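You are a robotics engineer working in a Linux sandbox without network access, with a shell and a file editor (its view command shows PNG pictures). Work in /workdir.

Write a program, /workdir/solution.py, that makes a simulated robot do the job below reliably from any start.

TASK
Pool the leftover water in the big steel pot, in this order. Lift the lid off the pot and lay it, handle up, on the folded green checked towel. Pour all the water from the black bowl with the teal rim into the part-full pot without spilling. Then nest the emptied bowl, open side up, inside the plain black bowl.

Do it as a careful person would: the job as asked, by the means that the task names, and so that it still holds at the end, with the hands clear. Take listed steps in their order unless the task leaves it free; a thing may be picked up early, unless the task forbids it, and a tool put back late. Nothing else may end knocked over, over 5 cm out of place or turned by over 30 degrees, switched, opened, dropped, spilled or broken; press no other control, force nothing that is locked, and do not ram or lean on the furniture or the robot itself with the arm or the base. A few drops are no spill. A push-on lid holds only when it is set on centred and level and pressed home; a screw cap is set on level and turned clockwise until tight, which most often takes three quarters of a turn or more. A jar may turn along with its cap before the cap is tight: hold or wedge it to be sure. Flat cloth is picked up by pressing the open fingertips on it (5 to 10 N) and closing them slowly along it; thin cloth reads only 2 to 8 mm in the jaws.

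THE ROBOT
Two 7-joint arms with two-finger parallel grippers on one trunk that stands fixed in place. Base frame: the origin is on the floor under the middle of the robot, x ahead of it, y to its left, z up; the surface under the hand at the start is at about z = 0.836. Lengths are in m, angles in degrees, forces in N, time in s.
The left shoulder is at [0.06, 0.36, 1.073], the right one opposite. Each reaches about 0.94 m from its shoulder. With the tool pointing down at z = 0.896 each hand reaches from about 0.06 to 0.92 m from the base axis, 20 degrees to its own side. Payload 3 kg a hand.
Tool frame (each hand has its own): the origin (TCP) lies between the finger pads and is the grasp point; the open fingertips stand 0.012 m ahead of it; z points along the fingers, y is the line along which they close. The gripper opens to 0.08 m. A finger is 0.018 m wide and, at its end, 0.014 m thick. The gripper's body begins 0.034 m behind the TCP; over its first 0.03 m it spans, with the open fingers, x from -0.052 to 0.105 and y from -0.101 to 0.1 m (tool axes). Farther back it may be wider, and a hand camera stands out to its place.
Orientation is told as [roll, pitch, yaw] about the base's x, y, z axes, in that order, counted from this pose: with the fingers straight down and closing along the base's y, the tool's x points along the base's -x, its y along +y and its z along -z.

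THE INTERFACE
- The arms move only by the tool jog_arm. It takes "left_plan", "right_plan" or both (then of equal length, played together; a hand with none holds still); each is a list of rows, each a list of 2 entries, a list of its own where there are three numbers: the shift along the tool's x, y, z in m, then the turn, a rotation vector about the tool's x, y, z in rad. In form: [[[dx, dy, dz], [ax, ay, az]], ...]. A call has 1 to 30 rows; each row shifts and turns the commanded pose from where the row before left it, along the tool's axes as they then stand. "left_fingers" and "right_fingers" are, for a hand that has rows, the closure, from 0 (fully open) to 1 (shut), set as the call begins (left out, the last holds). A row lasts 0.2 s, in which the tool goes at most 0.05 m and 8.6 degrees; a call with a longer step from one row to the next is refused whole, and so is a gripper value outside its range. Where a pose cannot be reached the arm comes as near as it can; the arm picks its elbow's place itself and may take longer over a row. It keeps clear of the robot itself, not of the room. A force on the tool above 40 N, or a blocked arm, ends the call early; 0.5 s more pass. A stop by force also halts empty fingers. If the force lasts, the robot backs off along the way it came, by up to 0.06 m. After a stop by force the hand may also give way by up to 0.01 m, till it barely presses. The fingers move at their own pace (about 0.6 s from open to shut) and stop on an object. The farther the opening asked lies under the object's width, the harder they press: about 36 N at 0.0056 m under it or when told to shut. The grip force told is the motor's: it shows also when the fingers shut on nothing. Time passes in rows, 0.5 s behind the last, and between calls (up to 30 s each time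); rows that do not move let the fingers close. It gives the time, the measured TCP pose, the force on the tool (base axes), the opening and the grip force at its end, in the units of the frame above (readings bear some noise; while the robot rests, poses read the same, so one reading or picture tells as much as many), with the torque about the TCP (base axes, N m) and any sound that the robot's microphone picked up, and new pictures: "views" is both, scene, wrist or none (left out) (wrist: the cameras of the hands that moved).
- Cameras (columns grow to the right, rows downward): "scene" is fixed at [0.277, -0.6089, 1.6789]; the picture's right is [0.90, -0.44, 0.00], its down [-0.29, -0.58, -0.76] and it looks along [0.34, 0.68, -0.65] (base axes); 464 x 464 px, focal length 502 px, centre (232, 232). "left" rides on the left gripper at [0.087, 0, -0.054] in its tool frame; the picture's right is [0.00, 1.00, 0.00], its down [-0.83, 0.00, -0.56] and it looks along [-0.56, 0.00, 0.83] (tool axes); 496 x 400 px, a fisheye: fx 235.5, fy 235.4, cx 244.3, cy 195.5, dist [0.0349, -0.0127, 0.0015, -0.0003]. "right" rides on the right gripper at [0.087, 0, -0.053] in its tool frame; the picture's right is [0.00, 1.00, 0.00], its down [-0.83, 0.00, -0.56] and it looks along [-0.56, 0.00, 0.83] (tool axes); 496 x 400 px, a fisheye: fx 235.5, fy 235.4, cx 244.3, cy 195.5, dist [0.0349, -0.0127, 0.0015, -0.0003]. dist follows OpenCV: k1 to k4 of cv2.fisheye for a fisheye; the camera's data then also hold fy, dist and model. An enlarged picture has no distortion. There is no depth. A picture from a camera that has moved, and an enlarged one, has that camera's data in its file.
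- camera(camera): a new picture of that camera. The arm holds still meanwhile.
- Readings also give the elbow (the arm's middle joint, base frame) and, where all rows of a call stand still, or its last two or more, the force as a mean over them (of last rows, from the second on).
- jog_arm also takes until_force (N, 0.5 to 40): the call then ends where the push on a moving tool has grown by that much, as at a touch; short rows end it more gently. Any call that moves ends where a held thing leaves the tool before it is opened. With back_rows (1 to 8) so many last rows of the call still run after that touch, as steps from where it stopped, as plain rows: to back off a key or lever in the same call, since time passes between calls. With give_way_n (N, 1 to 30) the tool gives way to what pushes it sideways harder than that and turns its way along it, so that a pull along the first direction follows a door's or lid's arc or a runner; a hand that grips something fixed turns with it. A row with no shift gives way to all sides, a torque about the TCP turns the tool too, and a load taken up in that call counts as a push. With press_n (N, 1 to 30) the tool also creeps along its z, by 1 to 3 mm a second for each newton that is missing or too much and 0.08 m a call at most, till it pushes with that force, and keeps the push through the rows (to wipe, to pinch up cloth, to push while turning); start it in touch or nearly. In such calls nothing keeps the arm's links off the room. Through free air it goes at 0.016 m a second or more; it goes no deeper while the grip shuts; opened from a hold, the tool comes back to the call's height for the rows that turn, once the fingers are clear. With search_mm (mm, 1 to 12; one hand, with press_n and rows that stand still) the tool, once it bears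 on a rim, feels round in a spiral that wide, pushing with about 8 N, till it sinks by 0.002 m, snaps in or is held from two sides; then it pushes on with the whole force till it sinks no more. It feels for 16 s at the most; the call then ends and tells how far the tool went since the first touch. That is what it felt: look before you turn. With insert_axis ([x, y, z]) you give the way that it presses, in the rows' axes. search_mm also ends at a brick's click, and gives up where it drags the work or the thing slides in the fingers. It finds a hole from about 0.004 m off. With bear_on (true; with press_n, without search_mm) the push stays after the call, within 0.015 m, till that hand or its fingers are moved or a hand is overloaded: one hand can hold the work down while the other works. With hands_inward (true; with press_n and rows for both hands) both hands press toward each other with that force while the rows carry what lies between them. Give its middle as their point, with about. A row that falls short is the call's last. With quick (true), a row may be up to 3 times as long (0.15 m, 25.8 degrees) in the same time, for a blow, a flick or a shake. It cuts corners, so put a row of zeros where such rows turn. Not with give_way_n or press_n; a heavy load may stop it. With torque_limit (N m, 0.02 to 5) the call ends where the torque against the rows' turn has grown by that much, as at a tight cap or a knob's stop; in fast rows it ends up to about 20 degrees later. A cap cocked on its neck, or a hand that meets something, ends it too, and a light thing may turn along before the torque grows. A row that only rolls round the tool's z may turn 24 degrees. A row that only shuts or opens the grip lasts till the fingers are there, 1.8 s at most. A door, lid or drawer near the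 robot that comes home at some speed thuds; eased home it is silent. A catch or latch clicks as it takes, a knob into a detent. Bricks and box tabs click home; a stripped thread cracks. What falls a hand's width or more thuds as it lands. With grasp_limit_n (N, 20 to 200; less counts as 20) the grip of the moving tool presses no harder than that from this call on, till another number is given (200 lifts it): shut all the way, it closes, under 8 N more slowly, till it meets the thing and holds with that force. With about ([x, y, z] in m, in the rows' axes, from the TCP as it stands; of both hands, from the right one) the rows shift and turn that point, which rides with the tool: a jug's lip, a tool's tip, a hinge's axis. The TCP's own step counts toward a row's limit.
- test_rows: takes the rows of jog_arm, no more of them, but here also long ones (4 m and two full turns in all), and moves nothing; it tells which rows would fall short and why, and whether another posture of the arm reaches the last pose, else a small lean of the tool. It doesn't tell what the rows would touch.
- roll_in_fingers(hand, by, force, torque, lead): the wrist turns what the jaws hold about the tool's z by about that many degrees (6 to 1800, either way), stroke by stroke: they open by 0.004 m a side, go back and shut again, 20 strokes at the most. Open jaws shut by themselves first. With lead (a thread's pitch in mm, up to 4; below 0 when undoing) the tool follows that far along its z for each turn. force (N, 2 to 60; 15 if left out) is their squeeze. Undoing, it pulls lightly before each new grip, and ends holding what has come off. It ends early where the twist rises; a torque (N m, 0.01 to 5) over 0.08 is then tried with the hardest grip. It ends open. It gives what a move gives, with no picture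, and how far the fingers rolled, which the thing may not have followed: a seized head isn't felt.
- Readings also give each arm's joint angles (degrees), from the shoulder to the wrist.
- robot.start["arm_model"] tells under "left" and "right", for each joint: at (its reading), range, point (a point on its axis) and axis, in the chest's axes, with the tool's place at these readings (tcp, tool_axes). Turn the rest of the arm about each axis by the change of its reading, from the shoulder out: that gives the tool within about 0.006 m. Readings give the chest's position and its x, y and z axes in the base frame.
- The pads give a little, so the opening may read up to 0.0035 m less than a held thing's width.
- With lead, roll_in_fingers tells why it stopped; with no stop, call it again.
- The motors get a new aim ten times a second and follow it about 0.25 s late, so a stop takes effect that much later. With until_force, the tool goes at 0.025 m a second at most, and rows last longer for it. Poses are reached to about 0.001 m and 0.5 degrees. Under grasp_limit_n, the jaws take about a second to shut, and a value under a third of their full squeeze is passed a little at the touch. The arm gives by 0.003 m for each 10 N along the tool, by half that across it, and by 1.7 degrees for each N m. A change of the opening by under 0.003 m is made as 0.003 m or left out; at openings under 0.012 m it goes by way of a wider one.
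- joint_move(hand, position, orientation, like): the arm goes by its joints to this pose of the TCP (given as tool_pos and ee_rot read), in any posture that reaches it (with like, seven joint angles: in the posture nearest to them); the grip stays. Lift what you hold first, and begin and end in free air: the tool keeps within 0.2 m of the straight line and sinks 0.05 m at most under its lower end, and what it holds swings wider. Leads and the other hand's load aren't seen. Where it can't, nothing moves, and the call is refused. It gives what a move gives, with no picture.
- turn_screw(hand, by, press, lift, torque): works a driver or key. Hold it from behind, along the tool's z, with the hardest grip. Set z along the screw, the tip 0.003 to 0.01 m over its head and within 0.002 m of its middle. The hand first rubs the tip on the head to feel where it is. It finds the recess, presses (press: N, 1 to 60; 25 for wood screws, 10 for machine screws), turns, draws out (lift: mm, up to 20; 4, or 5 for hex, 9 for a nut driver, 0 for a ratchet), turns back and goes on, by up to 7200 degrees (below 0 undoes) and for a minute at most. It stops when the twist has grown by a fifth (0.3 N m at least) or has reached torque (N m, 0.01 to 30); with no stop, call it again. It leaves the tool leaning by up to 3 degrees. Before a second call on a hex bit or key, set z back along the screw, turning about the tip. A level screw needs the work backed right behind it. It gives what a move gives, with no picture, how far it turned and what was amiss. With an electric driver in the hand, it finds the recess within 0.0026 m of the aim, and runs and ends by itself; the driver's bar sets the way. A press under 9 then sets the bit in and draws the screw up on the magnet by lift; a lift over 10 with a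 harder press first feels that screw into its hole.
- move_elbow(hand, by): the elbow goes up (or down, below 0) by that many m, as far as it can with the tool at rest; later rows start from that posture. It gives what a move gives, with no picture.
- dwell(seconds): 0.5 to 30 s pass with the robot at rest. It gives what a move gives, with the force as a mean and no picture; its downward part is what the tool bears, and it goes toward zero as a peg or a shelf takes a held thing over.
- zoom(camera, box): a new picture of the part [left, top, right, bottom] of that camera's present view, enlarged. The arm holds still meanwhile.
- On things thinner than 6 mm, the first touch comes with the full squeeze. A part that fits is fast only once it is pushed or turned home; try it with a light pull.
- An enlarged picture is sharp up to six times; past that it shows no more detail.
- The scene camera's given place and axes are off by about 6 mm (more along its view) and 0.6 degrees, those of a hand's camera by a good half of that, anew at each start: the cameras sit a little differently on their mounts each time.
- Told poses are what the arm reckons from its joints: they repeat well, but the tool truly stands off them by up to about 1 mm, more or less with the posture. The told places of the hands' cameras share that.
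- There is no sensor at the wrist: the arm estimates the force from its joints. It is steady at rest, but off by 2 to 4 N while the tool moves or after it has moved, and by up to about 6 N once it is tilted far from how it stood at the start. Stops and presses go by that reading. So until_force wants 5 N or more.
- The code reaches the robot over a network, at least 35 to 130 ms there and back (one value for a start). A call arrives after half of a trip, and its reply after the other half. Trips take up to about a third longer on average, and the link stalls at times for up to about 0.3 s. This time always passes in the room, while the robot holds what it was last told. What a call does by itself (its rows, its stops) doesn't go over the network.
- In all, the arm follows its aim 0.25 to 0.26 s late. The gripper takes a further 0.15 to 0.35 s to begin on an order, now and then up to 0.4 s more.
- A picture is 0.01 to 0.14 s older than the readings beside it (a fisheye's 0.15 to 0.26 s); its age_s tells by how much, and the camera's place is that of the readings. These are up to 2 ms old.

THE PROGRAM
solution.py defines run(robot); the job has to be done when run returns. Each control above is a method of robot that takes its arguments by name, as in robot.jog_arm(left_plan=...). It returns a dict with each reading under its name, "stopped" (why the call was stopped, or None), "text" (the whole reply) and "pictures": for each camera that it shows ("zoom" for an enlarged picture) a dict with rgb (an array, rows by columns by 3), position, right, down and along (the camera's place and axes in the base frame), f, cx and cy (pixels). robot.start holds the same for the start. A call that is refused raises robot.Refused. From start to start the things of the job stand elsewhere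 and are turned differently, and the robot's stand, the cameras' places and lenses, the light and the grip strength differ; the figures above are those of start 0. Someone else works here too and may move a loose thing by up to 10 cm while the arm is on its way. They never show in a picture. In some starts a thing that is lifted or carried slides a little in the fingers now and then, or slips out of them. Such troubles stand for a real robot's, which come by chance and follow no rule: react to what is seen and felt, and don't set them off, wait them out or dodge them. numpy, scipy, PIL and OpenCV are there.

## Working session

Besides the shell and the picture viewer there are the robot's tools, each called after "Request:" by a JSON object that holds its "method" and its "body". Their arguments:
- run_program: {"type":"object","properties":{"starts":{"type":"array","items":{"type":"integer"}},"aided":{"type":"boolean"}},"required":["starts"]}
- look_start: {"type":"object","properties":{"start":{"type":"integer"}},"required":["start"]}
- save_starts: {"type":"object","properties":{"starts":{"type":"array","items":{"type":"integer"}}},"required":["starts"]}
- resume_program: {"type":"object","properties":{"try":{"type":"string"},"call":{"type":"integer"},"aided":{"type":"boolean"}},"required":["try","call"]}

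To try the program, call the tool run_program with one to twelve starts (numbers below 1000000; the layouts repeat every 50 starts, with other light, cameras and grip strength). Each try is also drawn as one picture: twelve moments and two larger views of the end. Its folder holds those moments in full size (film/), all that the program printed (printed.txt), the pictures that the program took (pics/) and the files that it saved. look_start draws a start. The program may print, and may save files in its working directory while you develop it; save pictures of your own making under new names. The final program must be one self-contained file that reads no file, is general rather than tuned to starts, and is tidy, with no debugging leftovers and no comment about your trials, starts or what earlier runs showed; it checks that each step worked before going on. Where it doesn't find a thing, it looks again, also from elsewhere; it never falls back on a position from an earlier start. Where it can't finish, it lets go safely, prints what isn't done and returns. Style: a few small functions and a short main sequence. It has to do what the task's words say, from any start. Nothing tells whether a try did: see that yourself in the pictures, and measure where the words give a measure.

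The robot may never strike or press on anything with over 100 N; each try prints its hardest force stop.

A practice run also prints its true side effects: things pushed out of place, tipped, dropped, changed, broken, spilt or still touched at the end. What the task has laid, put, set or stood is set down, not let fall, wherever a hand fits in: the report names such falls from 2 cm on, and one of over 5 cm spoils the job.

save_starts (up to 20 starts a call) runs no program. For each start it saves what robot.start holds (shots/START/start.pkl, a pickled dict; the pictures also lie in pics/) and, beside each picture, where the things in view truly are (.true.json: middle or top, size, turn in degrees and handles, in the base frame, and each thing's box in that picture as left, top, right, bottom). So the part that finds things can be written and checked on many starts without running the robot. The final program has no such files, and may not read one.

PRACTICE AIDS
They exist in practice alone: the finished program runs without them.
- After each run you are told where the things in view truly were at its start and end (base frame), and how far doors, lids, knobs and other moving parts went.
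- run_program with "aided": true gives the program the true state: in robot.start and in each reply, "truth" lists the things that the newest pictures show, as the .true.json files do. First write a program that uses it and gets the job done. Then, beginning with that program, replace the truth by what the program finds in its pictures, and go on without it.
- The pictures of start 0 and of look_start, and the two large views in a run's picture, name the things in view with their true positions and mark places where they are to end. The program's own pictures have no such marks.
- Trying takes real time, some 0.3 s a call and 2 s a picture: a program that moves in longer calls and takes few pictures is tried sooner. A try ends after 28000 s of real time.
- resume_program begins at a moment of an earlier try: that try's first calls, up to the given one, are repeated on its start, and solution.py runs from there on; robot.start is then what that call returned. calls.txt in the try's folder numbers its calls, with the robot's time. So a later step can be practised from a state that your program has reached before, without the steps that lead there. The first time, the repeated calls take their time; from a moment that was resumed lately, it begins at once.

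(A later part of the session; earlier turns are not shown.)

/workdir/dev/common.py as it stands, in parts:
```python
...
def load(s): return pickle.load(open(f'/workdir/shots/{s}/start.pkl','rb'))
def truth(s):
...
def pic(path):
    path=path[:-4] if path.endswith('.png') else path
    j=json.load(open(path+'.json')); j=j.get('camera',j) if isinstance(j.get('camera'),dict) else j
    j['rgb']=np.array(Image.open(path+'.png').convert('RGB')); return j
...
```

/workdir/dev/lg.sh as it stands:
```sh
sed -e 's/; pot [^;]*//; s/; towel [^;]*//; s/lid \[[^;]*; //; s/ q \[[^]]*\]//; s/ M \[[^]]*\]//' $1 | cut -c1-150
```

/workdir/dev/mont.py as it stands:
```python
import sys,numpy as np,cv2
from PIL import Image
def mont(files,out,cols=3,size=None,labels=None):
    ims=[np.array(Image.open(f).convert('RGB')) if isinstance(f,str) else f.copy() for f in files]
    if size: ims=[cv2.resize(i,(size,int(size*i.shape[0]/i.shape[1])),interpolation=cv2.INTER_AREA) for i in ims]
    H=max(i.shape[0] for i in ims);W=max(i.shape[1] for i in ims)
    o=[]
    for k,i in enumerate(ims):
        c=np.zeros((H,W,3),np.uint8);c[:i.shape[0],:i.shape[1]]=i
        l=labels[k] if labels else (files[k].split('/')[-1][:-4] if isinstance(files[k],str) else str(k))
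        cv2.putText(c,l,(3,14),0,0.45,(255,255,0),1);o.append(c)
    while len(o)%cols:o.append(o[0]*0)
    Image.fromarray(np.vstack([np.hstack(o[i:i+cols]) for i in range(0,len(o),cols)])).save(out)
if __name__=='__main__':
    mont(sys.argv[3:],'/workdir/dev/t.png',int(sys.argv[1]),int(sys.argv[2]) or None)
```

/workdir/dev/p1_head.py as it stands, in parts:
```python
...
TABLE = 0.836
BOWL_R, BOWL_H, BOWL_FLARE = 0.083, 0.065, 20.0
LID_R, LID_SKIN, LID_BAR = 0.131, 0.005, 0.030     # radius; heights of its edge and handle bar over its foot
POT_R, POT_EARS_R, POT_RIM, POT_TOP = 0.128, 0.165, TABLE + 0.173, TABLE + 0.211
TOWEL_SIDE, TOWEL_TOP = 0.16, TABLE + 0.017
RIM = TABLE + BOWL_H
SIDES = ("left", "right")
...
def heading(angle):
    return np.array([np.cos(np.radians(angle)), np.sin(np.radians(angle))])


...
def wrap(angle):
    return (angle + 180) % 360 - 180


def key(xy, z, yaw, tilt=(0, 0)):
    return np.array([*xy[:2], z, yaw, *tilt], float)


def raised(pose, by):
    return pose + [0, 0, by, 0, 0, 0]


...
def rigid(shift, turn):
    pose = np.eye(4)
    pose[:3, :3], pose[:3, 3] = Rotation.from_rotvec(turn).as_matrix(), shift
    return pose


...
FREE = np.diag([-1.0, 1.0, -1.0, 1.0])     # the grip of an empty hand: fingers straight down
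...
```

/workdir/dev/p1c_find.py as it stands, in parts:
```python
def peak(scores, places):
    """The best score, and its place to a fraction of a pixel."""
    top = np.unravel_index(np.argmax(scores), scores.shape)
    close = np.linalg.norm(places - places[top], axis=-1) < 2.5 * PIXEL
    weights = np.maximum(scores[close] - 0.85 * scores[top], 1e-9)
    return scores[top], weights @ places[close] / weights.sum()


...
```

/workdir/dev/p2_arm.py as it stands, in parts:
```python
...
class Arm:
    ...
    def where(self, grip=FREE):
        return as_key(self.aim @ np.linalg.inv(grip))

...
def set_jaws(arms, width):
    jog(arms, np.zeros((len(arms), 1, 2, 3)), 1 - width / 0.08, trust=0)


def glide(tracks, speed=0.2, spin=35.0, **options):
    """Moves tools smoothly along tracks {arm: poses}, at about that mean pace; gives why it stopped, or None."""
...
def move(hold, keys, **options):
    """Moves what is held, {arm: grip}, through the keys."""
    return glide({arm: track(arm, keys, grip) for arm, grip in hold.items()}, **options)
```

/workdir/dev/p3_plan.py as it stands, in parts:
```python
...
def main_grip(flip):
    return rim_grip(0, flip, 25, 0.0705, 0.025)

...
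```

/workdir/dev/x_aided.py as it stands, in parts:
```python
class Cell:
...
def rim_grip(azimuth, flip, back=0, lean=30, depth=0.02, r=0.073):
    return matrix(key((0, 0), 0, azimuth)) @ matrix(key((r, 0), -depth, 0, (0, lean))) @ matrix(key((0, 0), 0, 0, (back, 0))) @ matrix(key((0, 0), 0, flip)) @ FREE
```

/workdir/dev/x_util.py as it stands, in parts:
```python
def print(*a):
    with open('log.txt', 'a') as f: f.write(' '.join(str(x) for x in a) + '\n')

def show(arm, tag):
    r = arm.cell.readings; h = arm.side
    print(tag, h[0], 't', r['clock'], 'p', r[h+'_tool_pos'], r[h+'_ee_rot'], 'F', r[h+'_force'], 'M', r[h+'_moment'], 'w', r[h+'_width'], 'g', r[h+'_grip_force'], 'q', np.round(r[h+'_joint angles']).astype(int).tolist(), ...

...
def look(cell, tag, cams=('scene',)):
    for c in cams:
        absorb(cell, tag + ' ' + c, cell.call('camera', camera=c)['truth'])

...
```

View /workdir/dev/t.png

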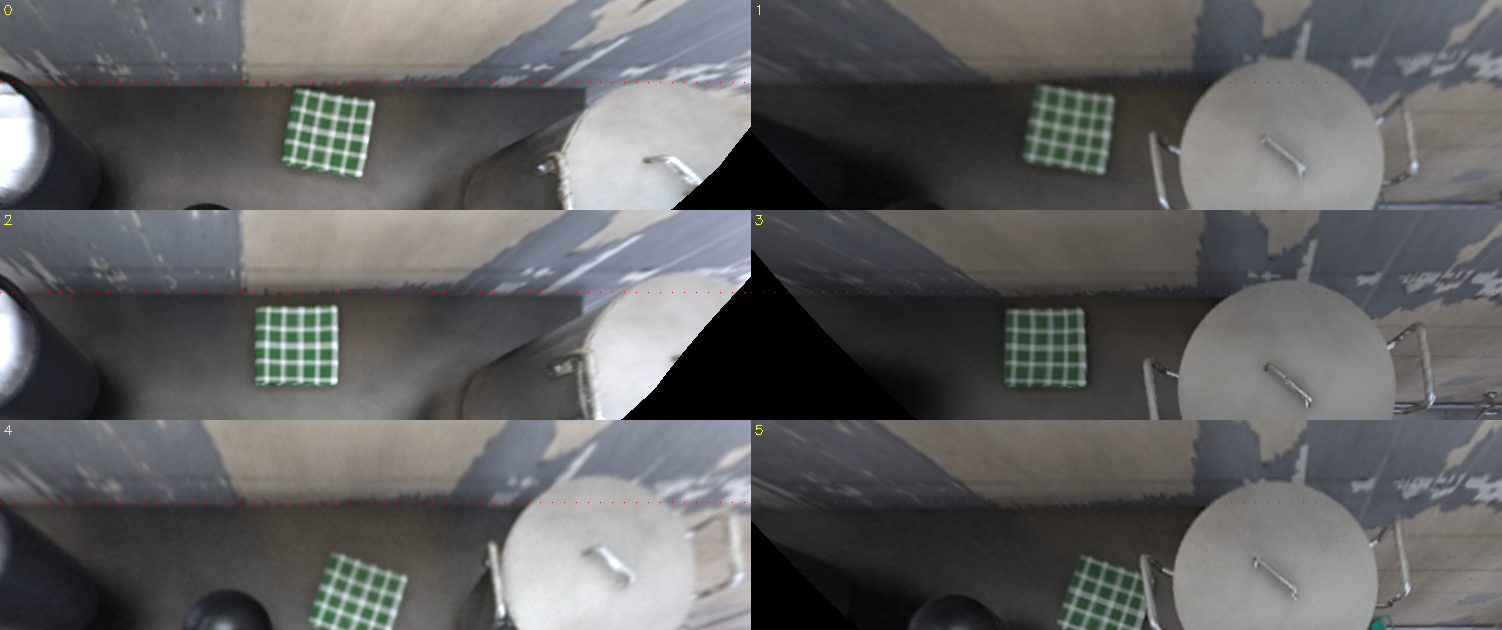

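```bash
cd /workdir; rm dev/p1c_find.py; cat > dev/p1b_eyes.py <<'EOF'


# ---------------------------------------------------------------- seeing

PIXEL = 0.002     # scale of the top views


class View:
    """A camera's picture in log colours, freed of its cast and exposure."""

    def __init__(self, picture):
        self.camera = picture
        self.axes = np.array([picture["right"], picture["down"], picture["along"]])
        colours = np.log(picture["rgb"].astype(np.float32) + 8)
        middle = colours[:len(colours) * 3 // 5, 60:-60].reshape(-1, 3)
        self.colours = colours - np.median(middle - middle[:, 1:2], 0) - np.median(middle[:, 1])

    def sample(self, places, z):
        """The colours where a 2D array of places at height z shows, and which of them are in view."""
        camera, (rows, columns, _) = self.camera, self.colours.shape
        points = np.dstack([places, np.broadcast_to(z, places.shape[:2])])
        x, y, depth = np.moveaxis((points - camera["position"]) @ self.axes.T, -1, 0)
        off = np.hypot(x, y) + 1e-9
        angle = np.arctan2(off, depth)
        if camera.get("model") == "fisheye":
            spread = angle * np.polyval([*camera["dist"][::-1], 1], angle ** 2)
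            seen = (angle < 1.02) & (y < 0.55 * depth)     # the lens is dark beyond; the hand fills the bottom
        else:
            spread, seen = np.tan(np.minimum(angle, 1.4)), depth > 0
        u = camera["cx"] + camera["f"] * spread * x / off
        v = camera["cy"] + camera.get("fy", camera["f"]) * spread * y / off
        seen &= (u > 1) & (u < columns - 2) & (v > 1) & (v < rows - 2)
        return cv2.remap(self.colours, u.astype(np.float32), v.astype(np.float32), cv2.INTER_CUBIC), seen


def grid(half):
    steps = np.arange(-round(half / PIXEL), round(half / PIXEL) + 1) * PIXEL
    return np.stack(np.meshgrid(steps, steps, indexing="ij"), -1)


def blur(image, width):
    return cv2.GaussianBlur(image.astype(np.float32), (0, 0), width / PIXEL)


def match(image, kernel):
    return cv2.filter2D(image.astype(np.float32), -1, kernel.astype(np.float32), borderType=cv2.BORDER_CONSTANT)


def ring(radius, width=0.0016, lobes=0):
    """A kernel that averages along a circle; with lobes, weighted by the circle's normal to that power."""
    offsets = grid(radius + 3 * width) @ [1, 1j]
    weights = np.exp(-0.5 * ((np.abs(offsets) - radius) / width) ** 2)
    return weights / weights.sum() * (np.exp(1j * lobes * np.angle(offsets)) if lobes else 1)


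def slopes(colours, seen):
    """Brightness gradients as complex numbers, scaled so that any clear edge has a length near 1."""
    along_x, along_y = np.gradient(blur(colours.mean(-1), 0.0016))
    slope = (along_x + 1j * along_y) * (blur(seen, 0.003) > 0.98)
    return slope / np.hypot(np.abs(slope), 0.02 + 0.5 * blur(np.abs(slope), 0.005))


def outline(slope, radius, lobes):
    """How much of a circle round each place runs along edges: of either kind (2 lobes), or dark inside (1)."""
    kernel = ring(radius, lobes=lobes)
    return match((slope ** lobes).real, kernel.real) + match((slope ** lobes).imag, kernel.imag)


def tealness(colours, seen):
    over_red, over_blue = colours[..., 1] - colours[..., 0], colours[..., 1] - colours[..., 2]
    return np.clip((over_red - 0.05) / 0.1, 0, 1) * (np.abs(over_blue + 0.03) < 0.04 + 0.4 * over_red) * seen


def score_teal(view, places, z=RIM):
    teal = tealness(*view.sample(places, z - 0.004))
    beside = np.maximum(match(teal, ring(BOWL_R - 0.02)), match(teal, ring(BOWL_R + 0.015)))
    return match(blur(teal, 0.002), ring(BOWL_R - 0.0025)) - beside


def score_black(view, places):
    colours, seen = view.sample(places, RIM - 0.001)
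    slope = slopes(colours, seen)
    pale = match((colours.mean(-1) > 0.2) & seen, ring(0.05, 0.012))
    teal = match(tealness(colours, seen), ring(BOWL_R - 0.003))
    return np.minimum(outline(slope, BOWL_R, 1), outline(slope, BOWL_R, 2)) - teal - 0.5 * pale


def score_lid(view, places, z=POT_RIM):
    colours, seen = view.sample(places, z + LID_SKIN)
    slope = slopes(colours, seen)
    dark = match((colours.mean(-1) < -0.2) & seen, ring(0.09, 0.012))
    return (outline(slope, LID_R, 2) - outline(slope, LID_R, 1)) / 2 - 0.5 * dark


def score_pot(view, places):
    slope = slopes(*view.sample(places, POT_RIM))
    return (outline(slope, POT_R, 2) + outline(slope, POT_R - 0.006, 2)) / 2


def score_towel(view, places, lid=None):
    """How well a square fits the green checks; what a lid at that place hides counts neither way."""
    colours, seen = view.sample(places, TOWEL_TOP)
    if lid is not None:
        seen &= np.linalg.norm(places - lid[:2], axis=-1) > LID_R + 0.012
    green = (colours[..., 1] - np.maximum(colours[..., 0], colours[..., 2]) > 0.12) & seen
    cloth = cv2.morphologyEx((blur(green, 0.003) > 0.5).astype(np.uint8), cv2.MORPH_CLOSE, np.ones((13, 13)))
    votes, offsets = np.where(cloth, 1.0, -0.5) * seen, grid(0.75 * TOWEL_SIDE)
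    squares = [np.maximum(abs(offsets @ heading(a)), abs(offsets @ heading(a + 90))) < TOWEL_SIDE / 2
               for a in range(0, 90, 6)]
    return np.max([match(votes, square / square.sum()) for square in squares], axis=0)


def locate(score, view, near, reach, **options):
    """The best score within reach of a place, and where it is to a fraction of a pixel."""
    offsets = grid(reach + 0.15)
    scores = np.where(np.abs(offsets).max(-1) <= reach, score(view, near[:2] + offsets, **options), -1)
    top = np.unravel_index(np.argmax(scores), scores.shape)
    close = np.linalg.norm(offsets - offsets[top], axis=-1) < 2.5 * PIXEL
    weights = np.maximum(scores[close] - 0.85 * scores[top], 1e-9)
    return scores[top], near[:2] + weights @ offsets[close] / weights.sum()


def handle_yaw(view, lid, z):
    """The bearing of the bar in the middle of the lid, whose edges all run one way."""
    offsets = grid(0.04)
    along_x, along_y = np.gradient(blur(view.sample(lid + offsets, z + LID_BAR)[0].mean(-1), 0.0016))
    middle = np.linalg.norm(offsets, axis=-1) < 0.022
    return np.degrees(np.angle(-np.sum((along_x + 1j * along_y)[middle] ** 2))) / 2


def wall_line(view, pot, angles):
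    """The line behind the pot where the dark table ends at the lighter wall: support, bearing and offset."""
    offsets, along, lines = np.arange(POT_R, 0.5, PIXEL), np.arange(-0.9, 0.9, 0.012), []
    for angle in angles:
        places = pot + offsets[:, None, None] * heading(angle) + along[:, None] * heading(angle + 90)
        colours, seen = view.sample(places, TABLE)
        light = colours.mean(-1)
        fine, broad = (np.roll(light, -n, 0) - np.roll(light, n, 0) for n in (1, 6))
        support = (np.clip(np.minimum(2 * fine, broad), -0.1, 0.4) * seen * np.roll(seen, -6, 0))[6:-6].sum(1)
        lines.append((support.max(), angle, pot @ heading(angle) + offsets[6 + np.argmax(support)]))
    return max(lines)
EOF
cat > dev/t_find.py <<'EOF'
import sys,time; sys.path.insert(0,'/workdir/dev')
from common import *
exec(''.join(open('/workdir/dev/'+f).read() for f in ('p1_head.py','p1b_eyes.py')))
np.set_printoptions(precision=2,suppress=True,linewidth=200)
for name,f,rad,z in (('teal',score_teal,.083,.9),('black',score_black,.083,.9),('lid',score_lid,.131,1.01),('towel',score_towel,.08,.85)):
  if sys.argv[1:] and name not in sys.argv[1:]: continue
  for cam in ('left','right','scene'):
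    rows=[]; t0=time.time()
    for s in range(40):
        r=load(s);T=truth(s); p=View(r['pictures'][cam])
        a=np.linspace(0,360,60); vis=p.sample((T[name][:2]+rad*heading(a).T)[None],z)[1].mean()
        sc,xy=locate(f,p,np.array([0.55,0.1]),0.6); rows.append((s,vis,sc,*(1000*(xy-T[name][:2])),wrap(2*(handle_yaw(p,xy,POT_RIM)-T['lid_yaw']))/2 if name=='lid' else 0))
    A=np.array(rows); e=np.hypot(A[:,3],A[:,4]); good=e<40
    print(name,cam,'found',good.sum(),'score',np.percentile(A[good,2],[0,10,50]),'err mean',A[good,3:].mean(0),'sd',A[good,3:].std(0),'max %.1f'%e[good].max(),'| wrong (s,vis,score)',[(int(x[0]),round(float(x[1]),1),round(float(x[2]),2)) for x in A[~good][np.argsort(-A[~good,2])][:4]],'%.2fs'%((time.time()-t0)/40))
if 'wall' in sys.argv or not sys.argv[1:]:
  o=[]
  for s in range(40):
    r=load(s);T=truth(s); t0=time.time()
    res=[wall_line(View(r['pictures'][c]),T['pot'][:2],np.arange(-75,76,1.0)) for c in SIDES]
    o.append([v for x in res for v in (x[0],wrap(x[1]-T['pot_yaw']-82),1000*(x[2]-heading(x[1])@T['pot'][:2]-0.247))])
  o=np.array(o); print('wall',o.min(0),o.mean(0),o.std(0),o.max(0),time.time()-t0)
EOF
python3 dev/t_find.py
```

```text
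teal left found 35 score [0.31 0.34 0.64] err mean [ 0.37 -1.64  0.  ] sd [2.98 4.28 0.  ] max 14.1 | wrong (s,vis,score) [(22, 0.0, 0.1), (1, 0.0, 0.09), (17, 0.2, 0.09), (33, 0.0, 0.09)] 0.18s
teal right found 39 score [0.19 0.38 0.57] err mean [-0.03  0.15  0.  ] sd [3.84 3.38 0.  ] max 11.8 | wrong (s,vis,score) [(18, 0.0, 0.16)] 0.18s
teal scene found 40 score [0.28 0.6  0.77] err mean [-0.94 -0.11  0.  ] sd [ 8.99 10.65  0.  ] max 31.4 | wrong (s,vis,score) [] 0.17s
black left found 36 score [0.22 0.38 0.66] err mean [ 0.29 -0.49  0.  ] sd [2.96 3.1  0.  ] max 11.0 | wrong (s,vis,score) [(12, 0.5, 0.29), (1, 0.0, 0.25), (24, 0.0, 0.23), (22, 0.0, 0.23)] 0.27s
black right found 27 score [0.16 0.2  0.33] err mean [-0.91 -0.29  0.  ] sd [3.61 6.72 0.  ] max 15.5 | wrong (s,vis,score) [(10, 0.4, 0.21), (26, 0.0, 0.2), (38, 0.0, 0.19), (17, 0.3, 0.19)] 0.27s
black scene found 35 score [0.34 0.42 0.53] err mean [1.   1.43 0.  ] sd [ 9.06 11.45  0.  ] max 30.2 | wrong (s,vis,score) [(0, 1.0, 0.37), (37, 1.0, 0.25), (20, 1.0, 0.22), (1, 1.0, 0.21)] 0.26s
lid left found 40 score [0.21 0.23 0.35] err mean [0.22 3.4  1.39] sd [ 4.1   6.52 35.47] max 18.8 | wrong (s,vis,score) [] 0.35s
lid right found 40 score [0.34 0.38 0.45] err mean [-3.09  0.74 -1.95] sd [4.47 3.36 3.45] max 13.5 | wrong (s,vis,score) [] 0.35s
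lid scene found 37 score [0.29 0.34 0.41] err mean [0.94 2.4  1.57] sd [ 9.14 11.47  3.37] max 27.4 | wrong (s,vis,score) [(15, 1.0, 0.19), (20, 1.0, 0.18), (36, 1.0, 0.12)] 0.36s
towel left found 40 score [0.69 0.74 0.8 ] err mean [-7.89  0.39  0.  ] sd [5.41 4.52 0.  ] max 21.1 | wrong (s,vis,score) [] 0.75s
towel right found 40 score [0.65 0.76 0.81] err mean [ -8.75 -10.3    0.  ] sd [6.01 6.68 0.  ] max 27.1 | wrong (s,vis,score) [] 0.69s
towel scene found 37 score [0.1  0.52 0.85] err mean [-4.38 -1.77  0.  ] sd [ 9.79 13.75  0.  ] max 35.1 | wrong (s,vis,score) [(15, 1.0, 0.72), (20, 1.0, 0.05), (19, 1.0, 0.0)] 0.73s
wall [ 11.54  -2.   -13.    12.01  -1.   -13.  ] [20.17 -0.03 -4.25 16.13  0.12 -2.15] [3.34 0.35 4.28 2.54 0.46 6.96] [27.49  1.    5.   25.79  1.   17.  ] 1.174917459487915
```

```bash
cd /workdir; ls runs/006_start1/pics | grep png | head -12 | tr '\n' ' '; python3 - <<'EOF'
import sys,time,glob; sys.path.insert(0,'/workdir/dev')
from common import *
from mont import mont
exec(''.join(open('/workdir/dev/'+f).read() for f in ('p1_head.py','p1b_eyes.py')))
ims=[]
for s in (1,3,6,8):
    T=truth(s); f=sorted(glob.glob(f'/workdir/runs/006_start{s}/pics/*_left.png'))
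    f=[x for x in f if '000' not in x][0]
    p=pic(f); v=View(p); PIXEL=0.001
    pl=T['lid'][:2]+grid(0.19); c,se=v.sample(pl,1.012)
    rgb=(np.clip(np.exp(c)*130,0,255).astype(np.uint8)*se[...,None])[::-1,::-1].copy()
    for a in range(0,360,6): 
        q=np.round(190+131*heading(a)).astype(int); rgb[q[0],q[1]]=(255,0,0)
    ims+=[p['rgb'],rgb]
mont(ims,'/workdir/dev/t.png',4,400)
EOF
```

```text
000_left.png 000_right.png 000_scene.png 002_scene.png 006_left.png 007_scene.png 013_left.png 014_scene.png 016_left.png 017_scene.png 019_scene.png 024_left.png 
```

View /workdir/dev/t.png

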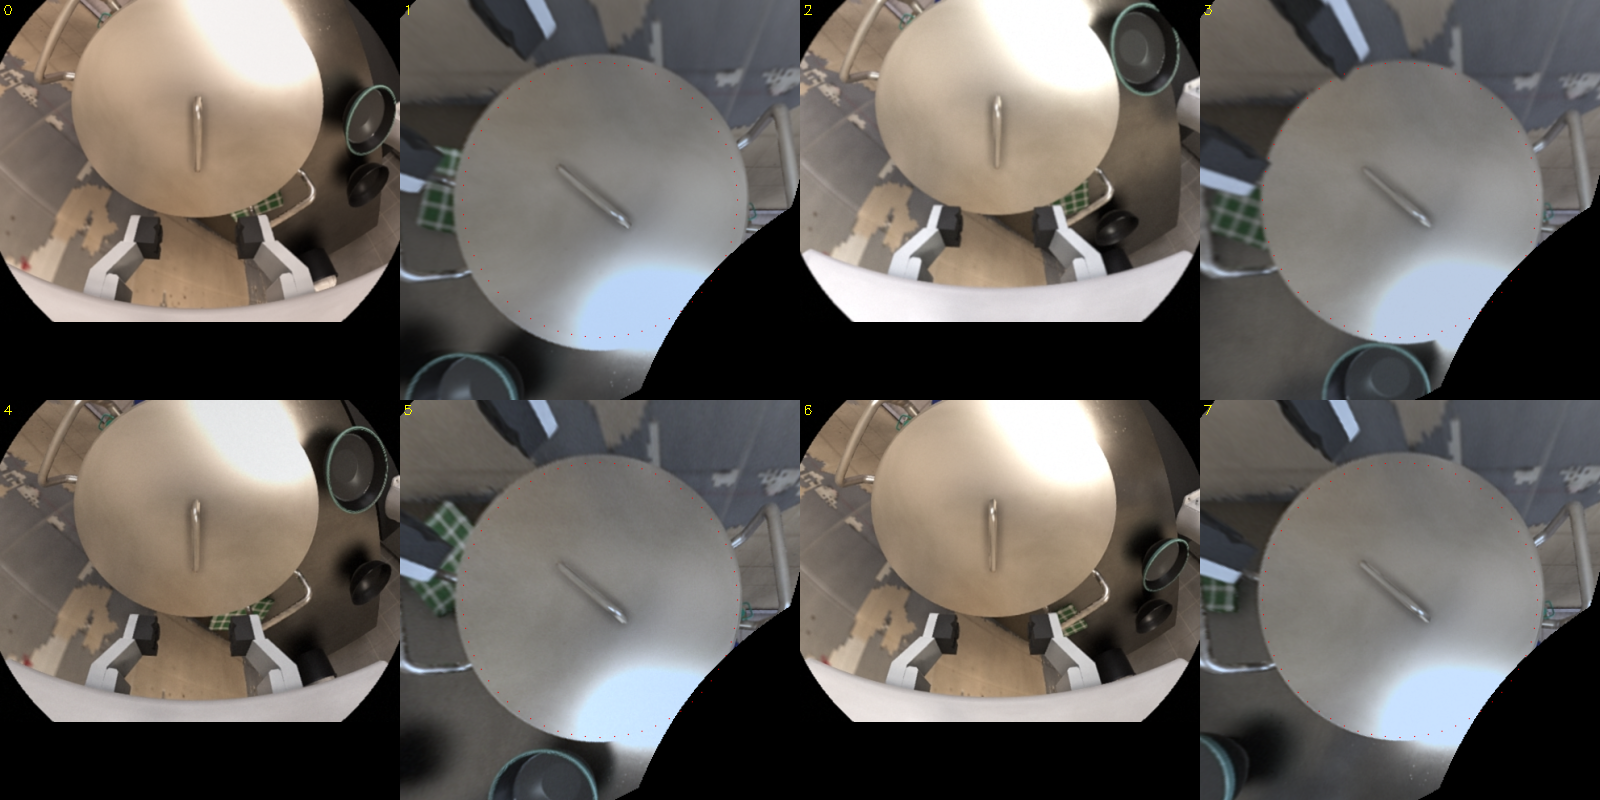

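```bash
cd /workdir; python3 - <<'EOF'
s=open('dev/p1b_eyes.py').read()
s=s.replace('def score_teal(view, places, z=RIM):','def score_teal(view, places, z):')
s=s.replace('''def score_black(view, places):
    colours, seen = view.sample(places, RIM - 0.001)''','''def score_black(view, places, z):
    colours, seen = view.sample(places, z - 0.001)''')
s=s.replace('def score_lid(view, places, z=POT_RIM):','def score_lid(view, places, z):')
s=s.replace('''def score_pot(view, places):
    slope = slopes(*view.sample(places, POT_RIM))''','''def score_pot(view, places, z):
    slope = slopes(*view.sample(places, z))''')
s=s.replace('def score_towel(view, places, lid=None):','def score_towel(view, places, z, lid=None):').replace('view.sample(places, TOWEL_TOP)','view.sample(places, z - 0.008)')
s=s.replace('''def locate(score, view, near, reach, **options):''','''def peak(score, view, near, reach, z, **options):''').replace('score(view, near[:2] + offsets, **options)','score(view, near[:2] + offsets, z, **options)')
s=s.replace('''def handle_yaw(''','''def locate(score, view, near, reach, z, **options):
    """As peak, but then also a little higher and lower, since the camera's own height is not exact."""
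    _, near = peak(score, view, near, reach, z, **options)
    fits = [(*peak(score, view, near, 0.016, z + rise, **options), rise) for rise in np.arange(-0.009, 0.01, 0.003)]
    return max(fits, key=lambda fit: fit[0] * (1 - 10 * abs(fit[2])))


def handle_yaw(''')
open('dev/p1b_eyes.py','w').write(s)
EOF
cat > dev/t_find2.py <<'EOF'
import sys,time,glob; sys.path.insert(0,'/workdir/dev')
from common import *
exec(''.join(open('/workdir/dev/'+f).read() for f in ('p1_head.py','p1b_eyes.py')))
np.set_printoptions(precision=2,suppress=True,linewidth=200)
cases=[('lid',score_lid,0,POT_RIM),('teal',score_teal,4,RIM),('teal',score_teal,5,RIM),('black',score_black,3,RIM),('black',score_black,4,RIM),('pot',score_pot,3,POT_RIM),('pot',score_pot,8,POT_RIM),('pot',score_pot,9,POT_RIM),('black',score_black,12,RIM),('black',score_black,13,RIM),('teal',score_teal,16,RIM+0.01)]
for name,f,i,z in cases:
    if sys.argv[1:] and name not in sys.argv[1:]: continue
    rows=[]
    for s in (0,3,4,5,6,7,8,9,10):
        T=truth(s); d=f'/workdir/runs/{"006" if s else "005"}_start{s}'
        fs=[x for x in sorted(glob.glob(d+'/pics/*_left.png')) if '/000_' not in x]
        if len(fs)!=17: continue
        v=View(pic(fs[i])); c=T['black' if i==16 else name][:2]
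        sc,xy,dz=locate(f,v,c,0.12,z)
        off=grid(0.27); S=f(v,c+off,z); S[(np.linalg.norm(off,axis=-1)<0.03)|(np.abs(off).max(-1)>0.12)]=-1
        rows.append((sc,S.max(),*(1000*(xy-c)),1000*dz,wrap(2*(handle_yaw(v,xy,POT_RIM)-T['lid_yaw']))/2 if name=='lid' else 0))
    A=np.array(rows); print(name,i,len(A),'score',A[:,0].min().round(2),np.median(A[:,0]).round(2),'clutter',A[:,1].max().round(2),'mean',A[:,2:].mean(0),'sd',A[:,2:].std(0))
EOF
python3 dev/t_find2.py
```

```text
lid 0 7 score 0.58 0.63 clutter 0.12 mean [-0.97 -0.71  2.57 -1.06] sd [1.23 2.28 2.97 0.41]
teal 4 7 score 0.72 0.81 clutter 0.06 mean [-1.97 -0.04  1.71  0.  ] sd [2.37 1.57 2.71 0.  ]
teal 5 7 score 0.67 0.71 clutter 0.08 mean [-1.04 -0.41  2.57  0.  ] sd [1.7  1.76 2.97 0.  ]
black 3 7 score 0.0 0.06 clutter 0.2 mean [81.37 26.   -1.71  0.  ] sd [43.44 64.64  3.15  0.  ]
black 4 7 score 0.04 0.14 clutter 0.17 mean [ 17.79 -50.82  -2.14   0.  ] sd [62.75 51.5   2.64  0.  ]
pot 3 7 score 0.08 0.14 clutter 0.14 mean [25.16 31.5   0.    0.  ] sd [30.48 37.67  0.    0.  ]
pot 8 7 score 0.0 0.08 clutter 0.13 mean [-54.83   7.54  -3.     0.  ] sd [39.55 86.3   3.21  0.  ]
pot 9 7 score 0.13 0.33 clutter 0.3 mean [ 90.48 -87.84   5.57   0.  ] sd [57.81 46.06  2.97  0.  ]
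black 12 7 score 0.54 0.71 clutter 0.2 mean [-2.04 -0.4  -6.    0.  ] sd [1.81 4.18 2.27 0.  ]
black 13 7 score 0.02 0.15 clutter 0.22 mean [-73.88   0.56   0.86   0.  ] sd [64.07 88.3   6.75  0.  ]
teal 16 7 score 0.65 0.79 clutter 0.07 mean [-4.   -2.06  2.14  0.  ] sd [1.71 3.96 3.48 0.  ]
```

```bash
cd /workdir; python3 - <<'EOF'
import sys,time,glob; sys.path.insert(0,'/workdir/dev')
from common import *
from mont import mont
exec(''.join(open('/workdir/dev/'+f).read() for f in ('p1_head.py','p1b_eyes.py')))
ims=[]
fs=[x for x in sorted(glob.glob('/workdir/runs/006_start3/pics/*_left.png')) if '/000_' not in x]
P='/workdir/runs/013_start1/pics/'
for s,f,n,z,r in ((3,fs[9],'pot',POT_RIM,128),(1,P+'054_left','pot',POT_RIM,128),(3,fs[12],'black',RIM,83),(3,fs[13],'black',RIM,83),(1,P+'077_left','black',RIM,83),(1,P+'080_left','black',RIM,83)):
    T=truth(s); p=pic(f); v=View(p); PIXEL=0.001
    pl=T[n][:2]+grid(0.19); c,se=v.sample(pl,z)
    rgb=(np.clip(np.exp(c)*130,0,255).astype(np.uint8)*se[...,None])[::-1,::-1].copy()
    for a in range(0,360,6): 
        q=np.round(190+r*heading(a)).astype(int); rgb[q[0],q[1]]=(255,0,0)
    ims+=[p['rgb'],rgb]
mont(ims,'/workdir/dev/t.png',4,400)
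EOF
```

```text
(no output)
```

View /workdir/dev/t.png

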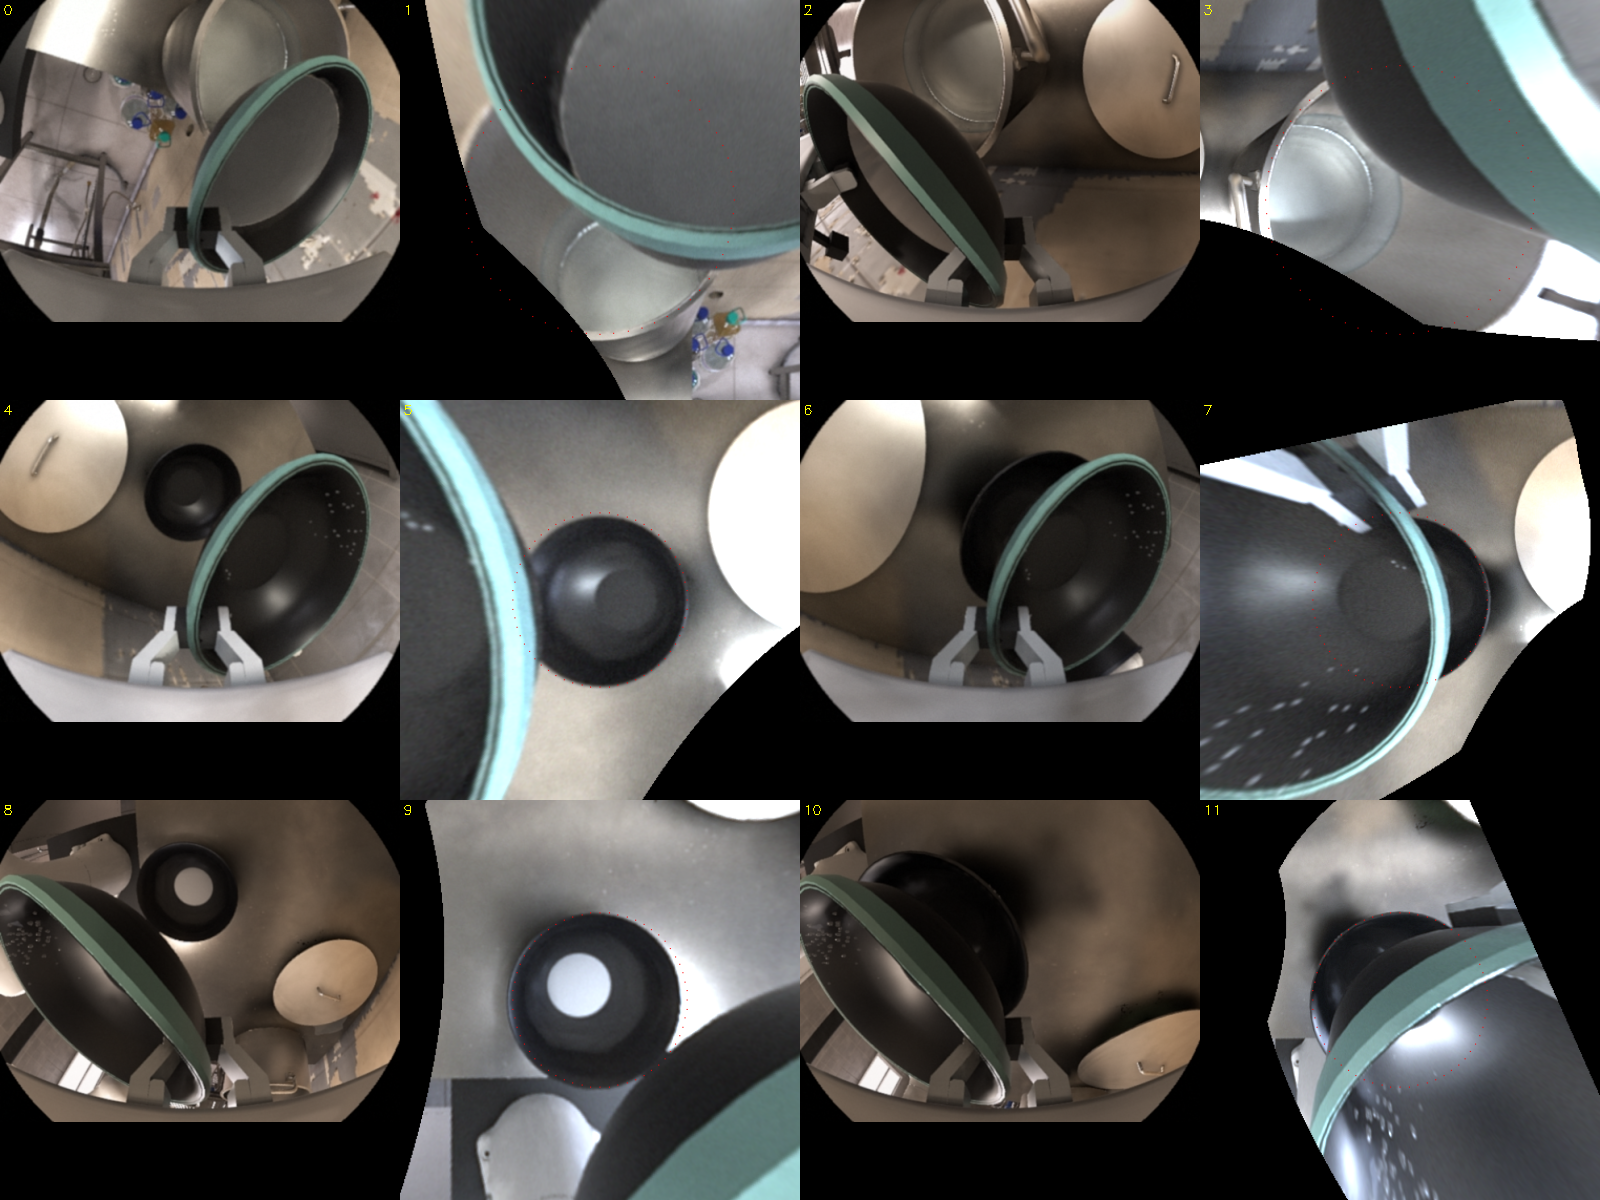

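```bash
cd /workdir; cat > dev/x_nest.py <<'EOF'
def run(robot):
    cell = Cell(robot); L, R = cell.arms; one = {L: main_grip(-90)}; t = cell.things
    black = np.array([0.314, 0.329]); t['black'] = black; yaw = L.where(one[L])[3]
    def down(one, tilt, shift):
        k = key(black - shift * heading(yaw), RIM + 0.06, yaw, (0, -tilt))
        move(one, [k]); move(one, [raised(k, -0.055)], speed=0.015, until_force=6); print(L.where(one[L]).round(3)); look(cell, 'down', ('left',))
    down(one, TILT, SHIFT)
    set_jaws([L], 0.012); look(cell, 'open', ('left',))
    if REGRIP:
        glide({L: np.array([L.aim, L.aim @ rigid([0, 0, -REGRIP], [0, 0, 0])])}, speed=0.02); look(cell, 'back', ('left',))
        set_jaws([L], 0); show(L, 'regrip'); look(cell, 'regrip', ('left',))
        one = {L: rim_grip(0, -90, 21, 0.0775, 0.011)}
        move(one, [raised(L.where(one[L]), 0.012), key(black, RIM + 0.035, yaw)], speed=0.03); look(cell, 'level', ('left',))
        move(one, [key(black, RIM + 0.005, yaw)], speed=0.015, until_force=6); print(L.where(one[L]).round(3)); look(cell, 'down', ('left',))
        set_jaws([L], 0.012); look(cell, 'open', ('left',))
    glide({L: np.array([L.aim, L.aim @ rigid([0, 0, -0.05], [0, 0, 0])])}, speed=0.03)
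    move({L: FREE}, [raised(L.where(), 0.15)]); look(cell, 'end', ('left',))
EOF
cat > dev/mknest.sh <<'EOF'
cat dev/p1_head.py dev/p2_arm.py dev/x_aided.py dev/x_util.py dev/p3_plan.py dev/x_nest.py > solution.py; echo "TILT,SHIFT,REGRIP=$1" >> solution.py
EOF
bash dev/mknest.sh "3,0.007,0"
```

```text
(no output)
```

Request:
{"method": "resume_program", "body": {"try": "runs/013_start1", "call": 63, "aided": true}}

```text
start 1: the program ran to its end; ended at 124 s after 8 calls; force stops 0; side effects: black bowl was pushed out of place; picture: runs/019_start1/film.png
truly, at the start (base frame, m): pot lid middle [0.562, -0.168, 1.026], turned -130.0 degrees; folded tea towel middle [0.63, 0.141, 0.844], turned 169.0 degrees; plastic bowl middle [0.282, 0.092, 0.869], turned 94.0 degrees; stock pot middle [0.562, -0.168, 0.942], turned -82.0 degrees; black bowl top [0.314, 0.329, 0.84], turned 166.0 degrees
truly, at the end (base frame, m): pot lid middle [0.631, 0.141, 0.87], turned 165.0 degrees; plastic bowl middle [0.373, 0.327, 0.877], turned 77.0 degrees; stock pot middle [0.562, -0.168, 0.942], turned -82.0 degrees; black bowl top [0.372, 0.327, 0.84], turned 167.0 degrees; plastic bowl middle [0.372, 0.327, 0.869], turned 167.0 degrees
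```

```bash
cd /workdir; bash dev/mknest.sh "0,0.0,0"
```

```text
(no output)
```

Request:
{"method": "resume_program", "body": {"try": "runs/013_start1", "call": 63, "aided": true}}

```text
start 1: the program ran to its end; ended at 123 s after 8 calls; force stops 0; side effects: none; picture: runs/020_start1/film.png
truly, at the start (base frame, m): pot lid middle [0.562, -0.168, 1.026], turned -130.0 degrees; folded tea towel middle [0.63, 0.141, 0.844], turned 169.0 degrees; plastic bowl middle [0.282, 0.092, 0.869], turned 94.0 degrees; stock pot middle [0.562, -0.168, 0.942], turned -82.0 degrees; black bowl top [0.314, 0.329, 0.84], turned 166.0 degrees
truly, at the end (base frame, m): pot lid middle [0.631, 0.141, 0.87], turned 165.0 degrees; plastic bowl middle [0.32, 0.328, 0.885], turned 79.0 degrees; stock pot middle [0.562, -0.168, 0.942], turned -82.0 degrees; black bowl top [0.311, 0.327, 0.84], turned 167.0 degrees; plastic bowl middle [0.311, 0.327, 0.869], turned 167.0 degrees
```

```bash
cd /workdir; bash dev/mknest.sh "13,0.003,0.010"
```

```text
(no output)
```

Request:
{"method": "resume_program", "body": {"try": "runs/013_start1", "call": 63, "aided": true}}

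```text
start 1: the program ran to its end; ended at 132 s after 18 calls; force stops 0; side effects: none; picture: runs/021_start1/film.png
truly, at the start (base frame, m): pot lid middle [0.562, -0.168, 1.026], turned -130.0 degrees; folded tea towel middle [0.63, 0.141, 0.844], turned 169.0 degrees; plastic bowl middle [0.282, 0.092, 0.869], turned 94.0 degrees; stock pot middle [0.562, -0.168, 0.942], turned -82.0 degrees; black bowl top [0.314, 0.329, 0.84], turned 166.0 degrees
truly, at the end (base frame, m): pot lid middle [0.631, 0.141, 0.87], turned 165.0 degrees; plastic bowl middle [0.309, 0.329, 0.877], turned 79.0 degrees; stock pot middle [0.562, -0.168, 0.942], turned -82.0 degrees; black bowl top [0.309, 0.329, 0.84], turned 169.0 degrees; plastic bowl middle [0.309, 0.329, 0.869], turned 169.0 degrees
```

```bash
cd /workdir; for r in 019 020 021; do cat runs/${r}_start1/log.txt | sed -e 's/; pot [^;]*//; s/; towel [^;]*//; s/lid \[[^;]*; //; s/ \[\]$//' | cut -c1-170; echo; done
```

```text
[ 0.307  0.328  0.928 -0.095 -0.2   -3.   ]
   TRUTH down left 116.9 bowl [0.308, 0.327, 0.898] y79 t1; bowl [0.315, 0.329, 0.869] y167 t0
   TRUTH open left 118.0 bowl [0.311, 0.327, 0.899] y79 t2; bowl [0.318, 0.328, 0.87] y167 t2
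   TRUTH end left 123.7 bowl [0.373, 0.327, 0.877] y77 t0; bowl [0.372, 0.327, 0.869] y167 t0

[ 0.314  0.328  0.934  0.2   -0.    -0.   ]
   TRUTH down left 116.4 bowl [0.313, 0.327, 0.904] y79 t4; bowl [0.309, 0.329, 0.875] y166 t11
   TRUTH open left 117.7 bowl [0.315, 0.329, 0.895] y78 t1; bowl [0.309, 0.329, 0.874] y166 t10
   TRUTH end left 122.8 bowl [0.32, 0.328, 0.885] y79 t12; bowl [0.311, 0.327, 0.869] y167 t0

[  0.311   0.328   0.923   0.189   0.101 -12.9  ]
   TRUTH down left 117.0 bowl [0.317, 0.328, 0.894] y79 t9; bowl [0.314, 0.329, 0.869] y166 t0
   TRUTH open left 118.3 bowl [0.319, 0.328, 0.889] y78 t8; bowl [0.314, 0.329, 0.869] y166 t1
   TRUTH back left 119.8 bowl [0.32, 0.331, 0.884] y77 t11; bowl [0.313, 0.329, 0.869] y166 t1
regrip l t 121.2 p [0.3873, 0.3285, 0.9237] [-12.0, 0.1, -89.8] F [-0.4, -1.4, -1.0] M [0.19, 0.08, -0.12] w 0.0026 g 25.3 q [-1, -17, 7, 160, 4, 50, -88] 
   TRUTH regrip left 121.2 bowl [0.315, 0.33, 0.886] y79 t9; bowl [0.309, 0.329, 0.869] y167 t0
   TRUTH level left 123.1 bowl [0.313, 0.331, 0.898] y78 t2; bowl [0.309, 0.329, 0.869] y167 t0
[ 0.314  0.329  0.923  0.2   -0.2   -0.1  ]
   TRUTH down left 125.6 bowl [0.314, 0.33, 0.886] y78 t2; bowl [0.31, 0.328, 0.869] y169 t1
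   TRUTH open left 127.0 bowl [0.309, 0.329, 0.877] y79 t0; bowl [0.309, 0.329, 0.869] y169 t0
   TRUTH end left 132.1 bowl [0.309, 0.329, 0.877] y79 t0; bowl [0.309, 0.329, 0.869] y169 t0
```

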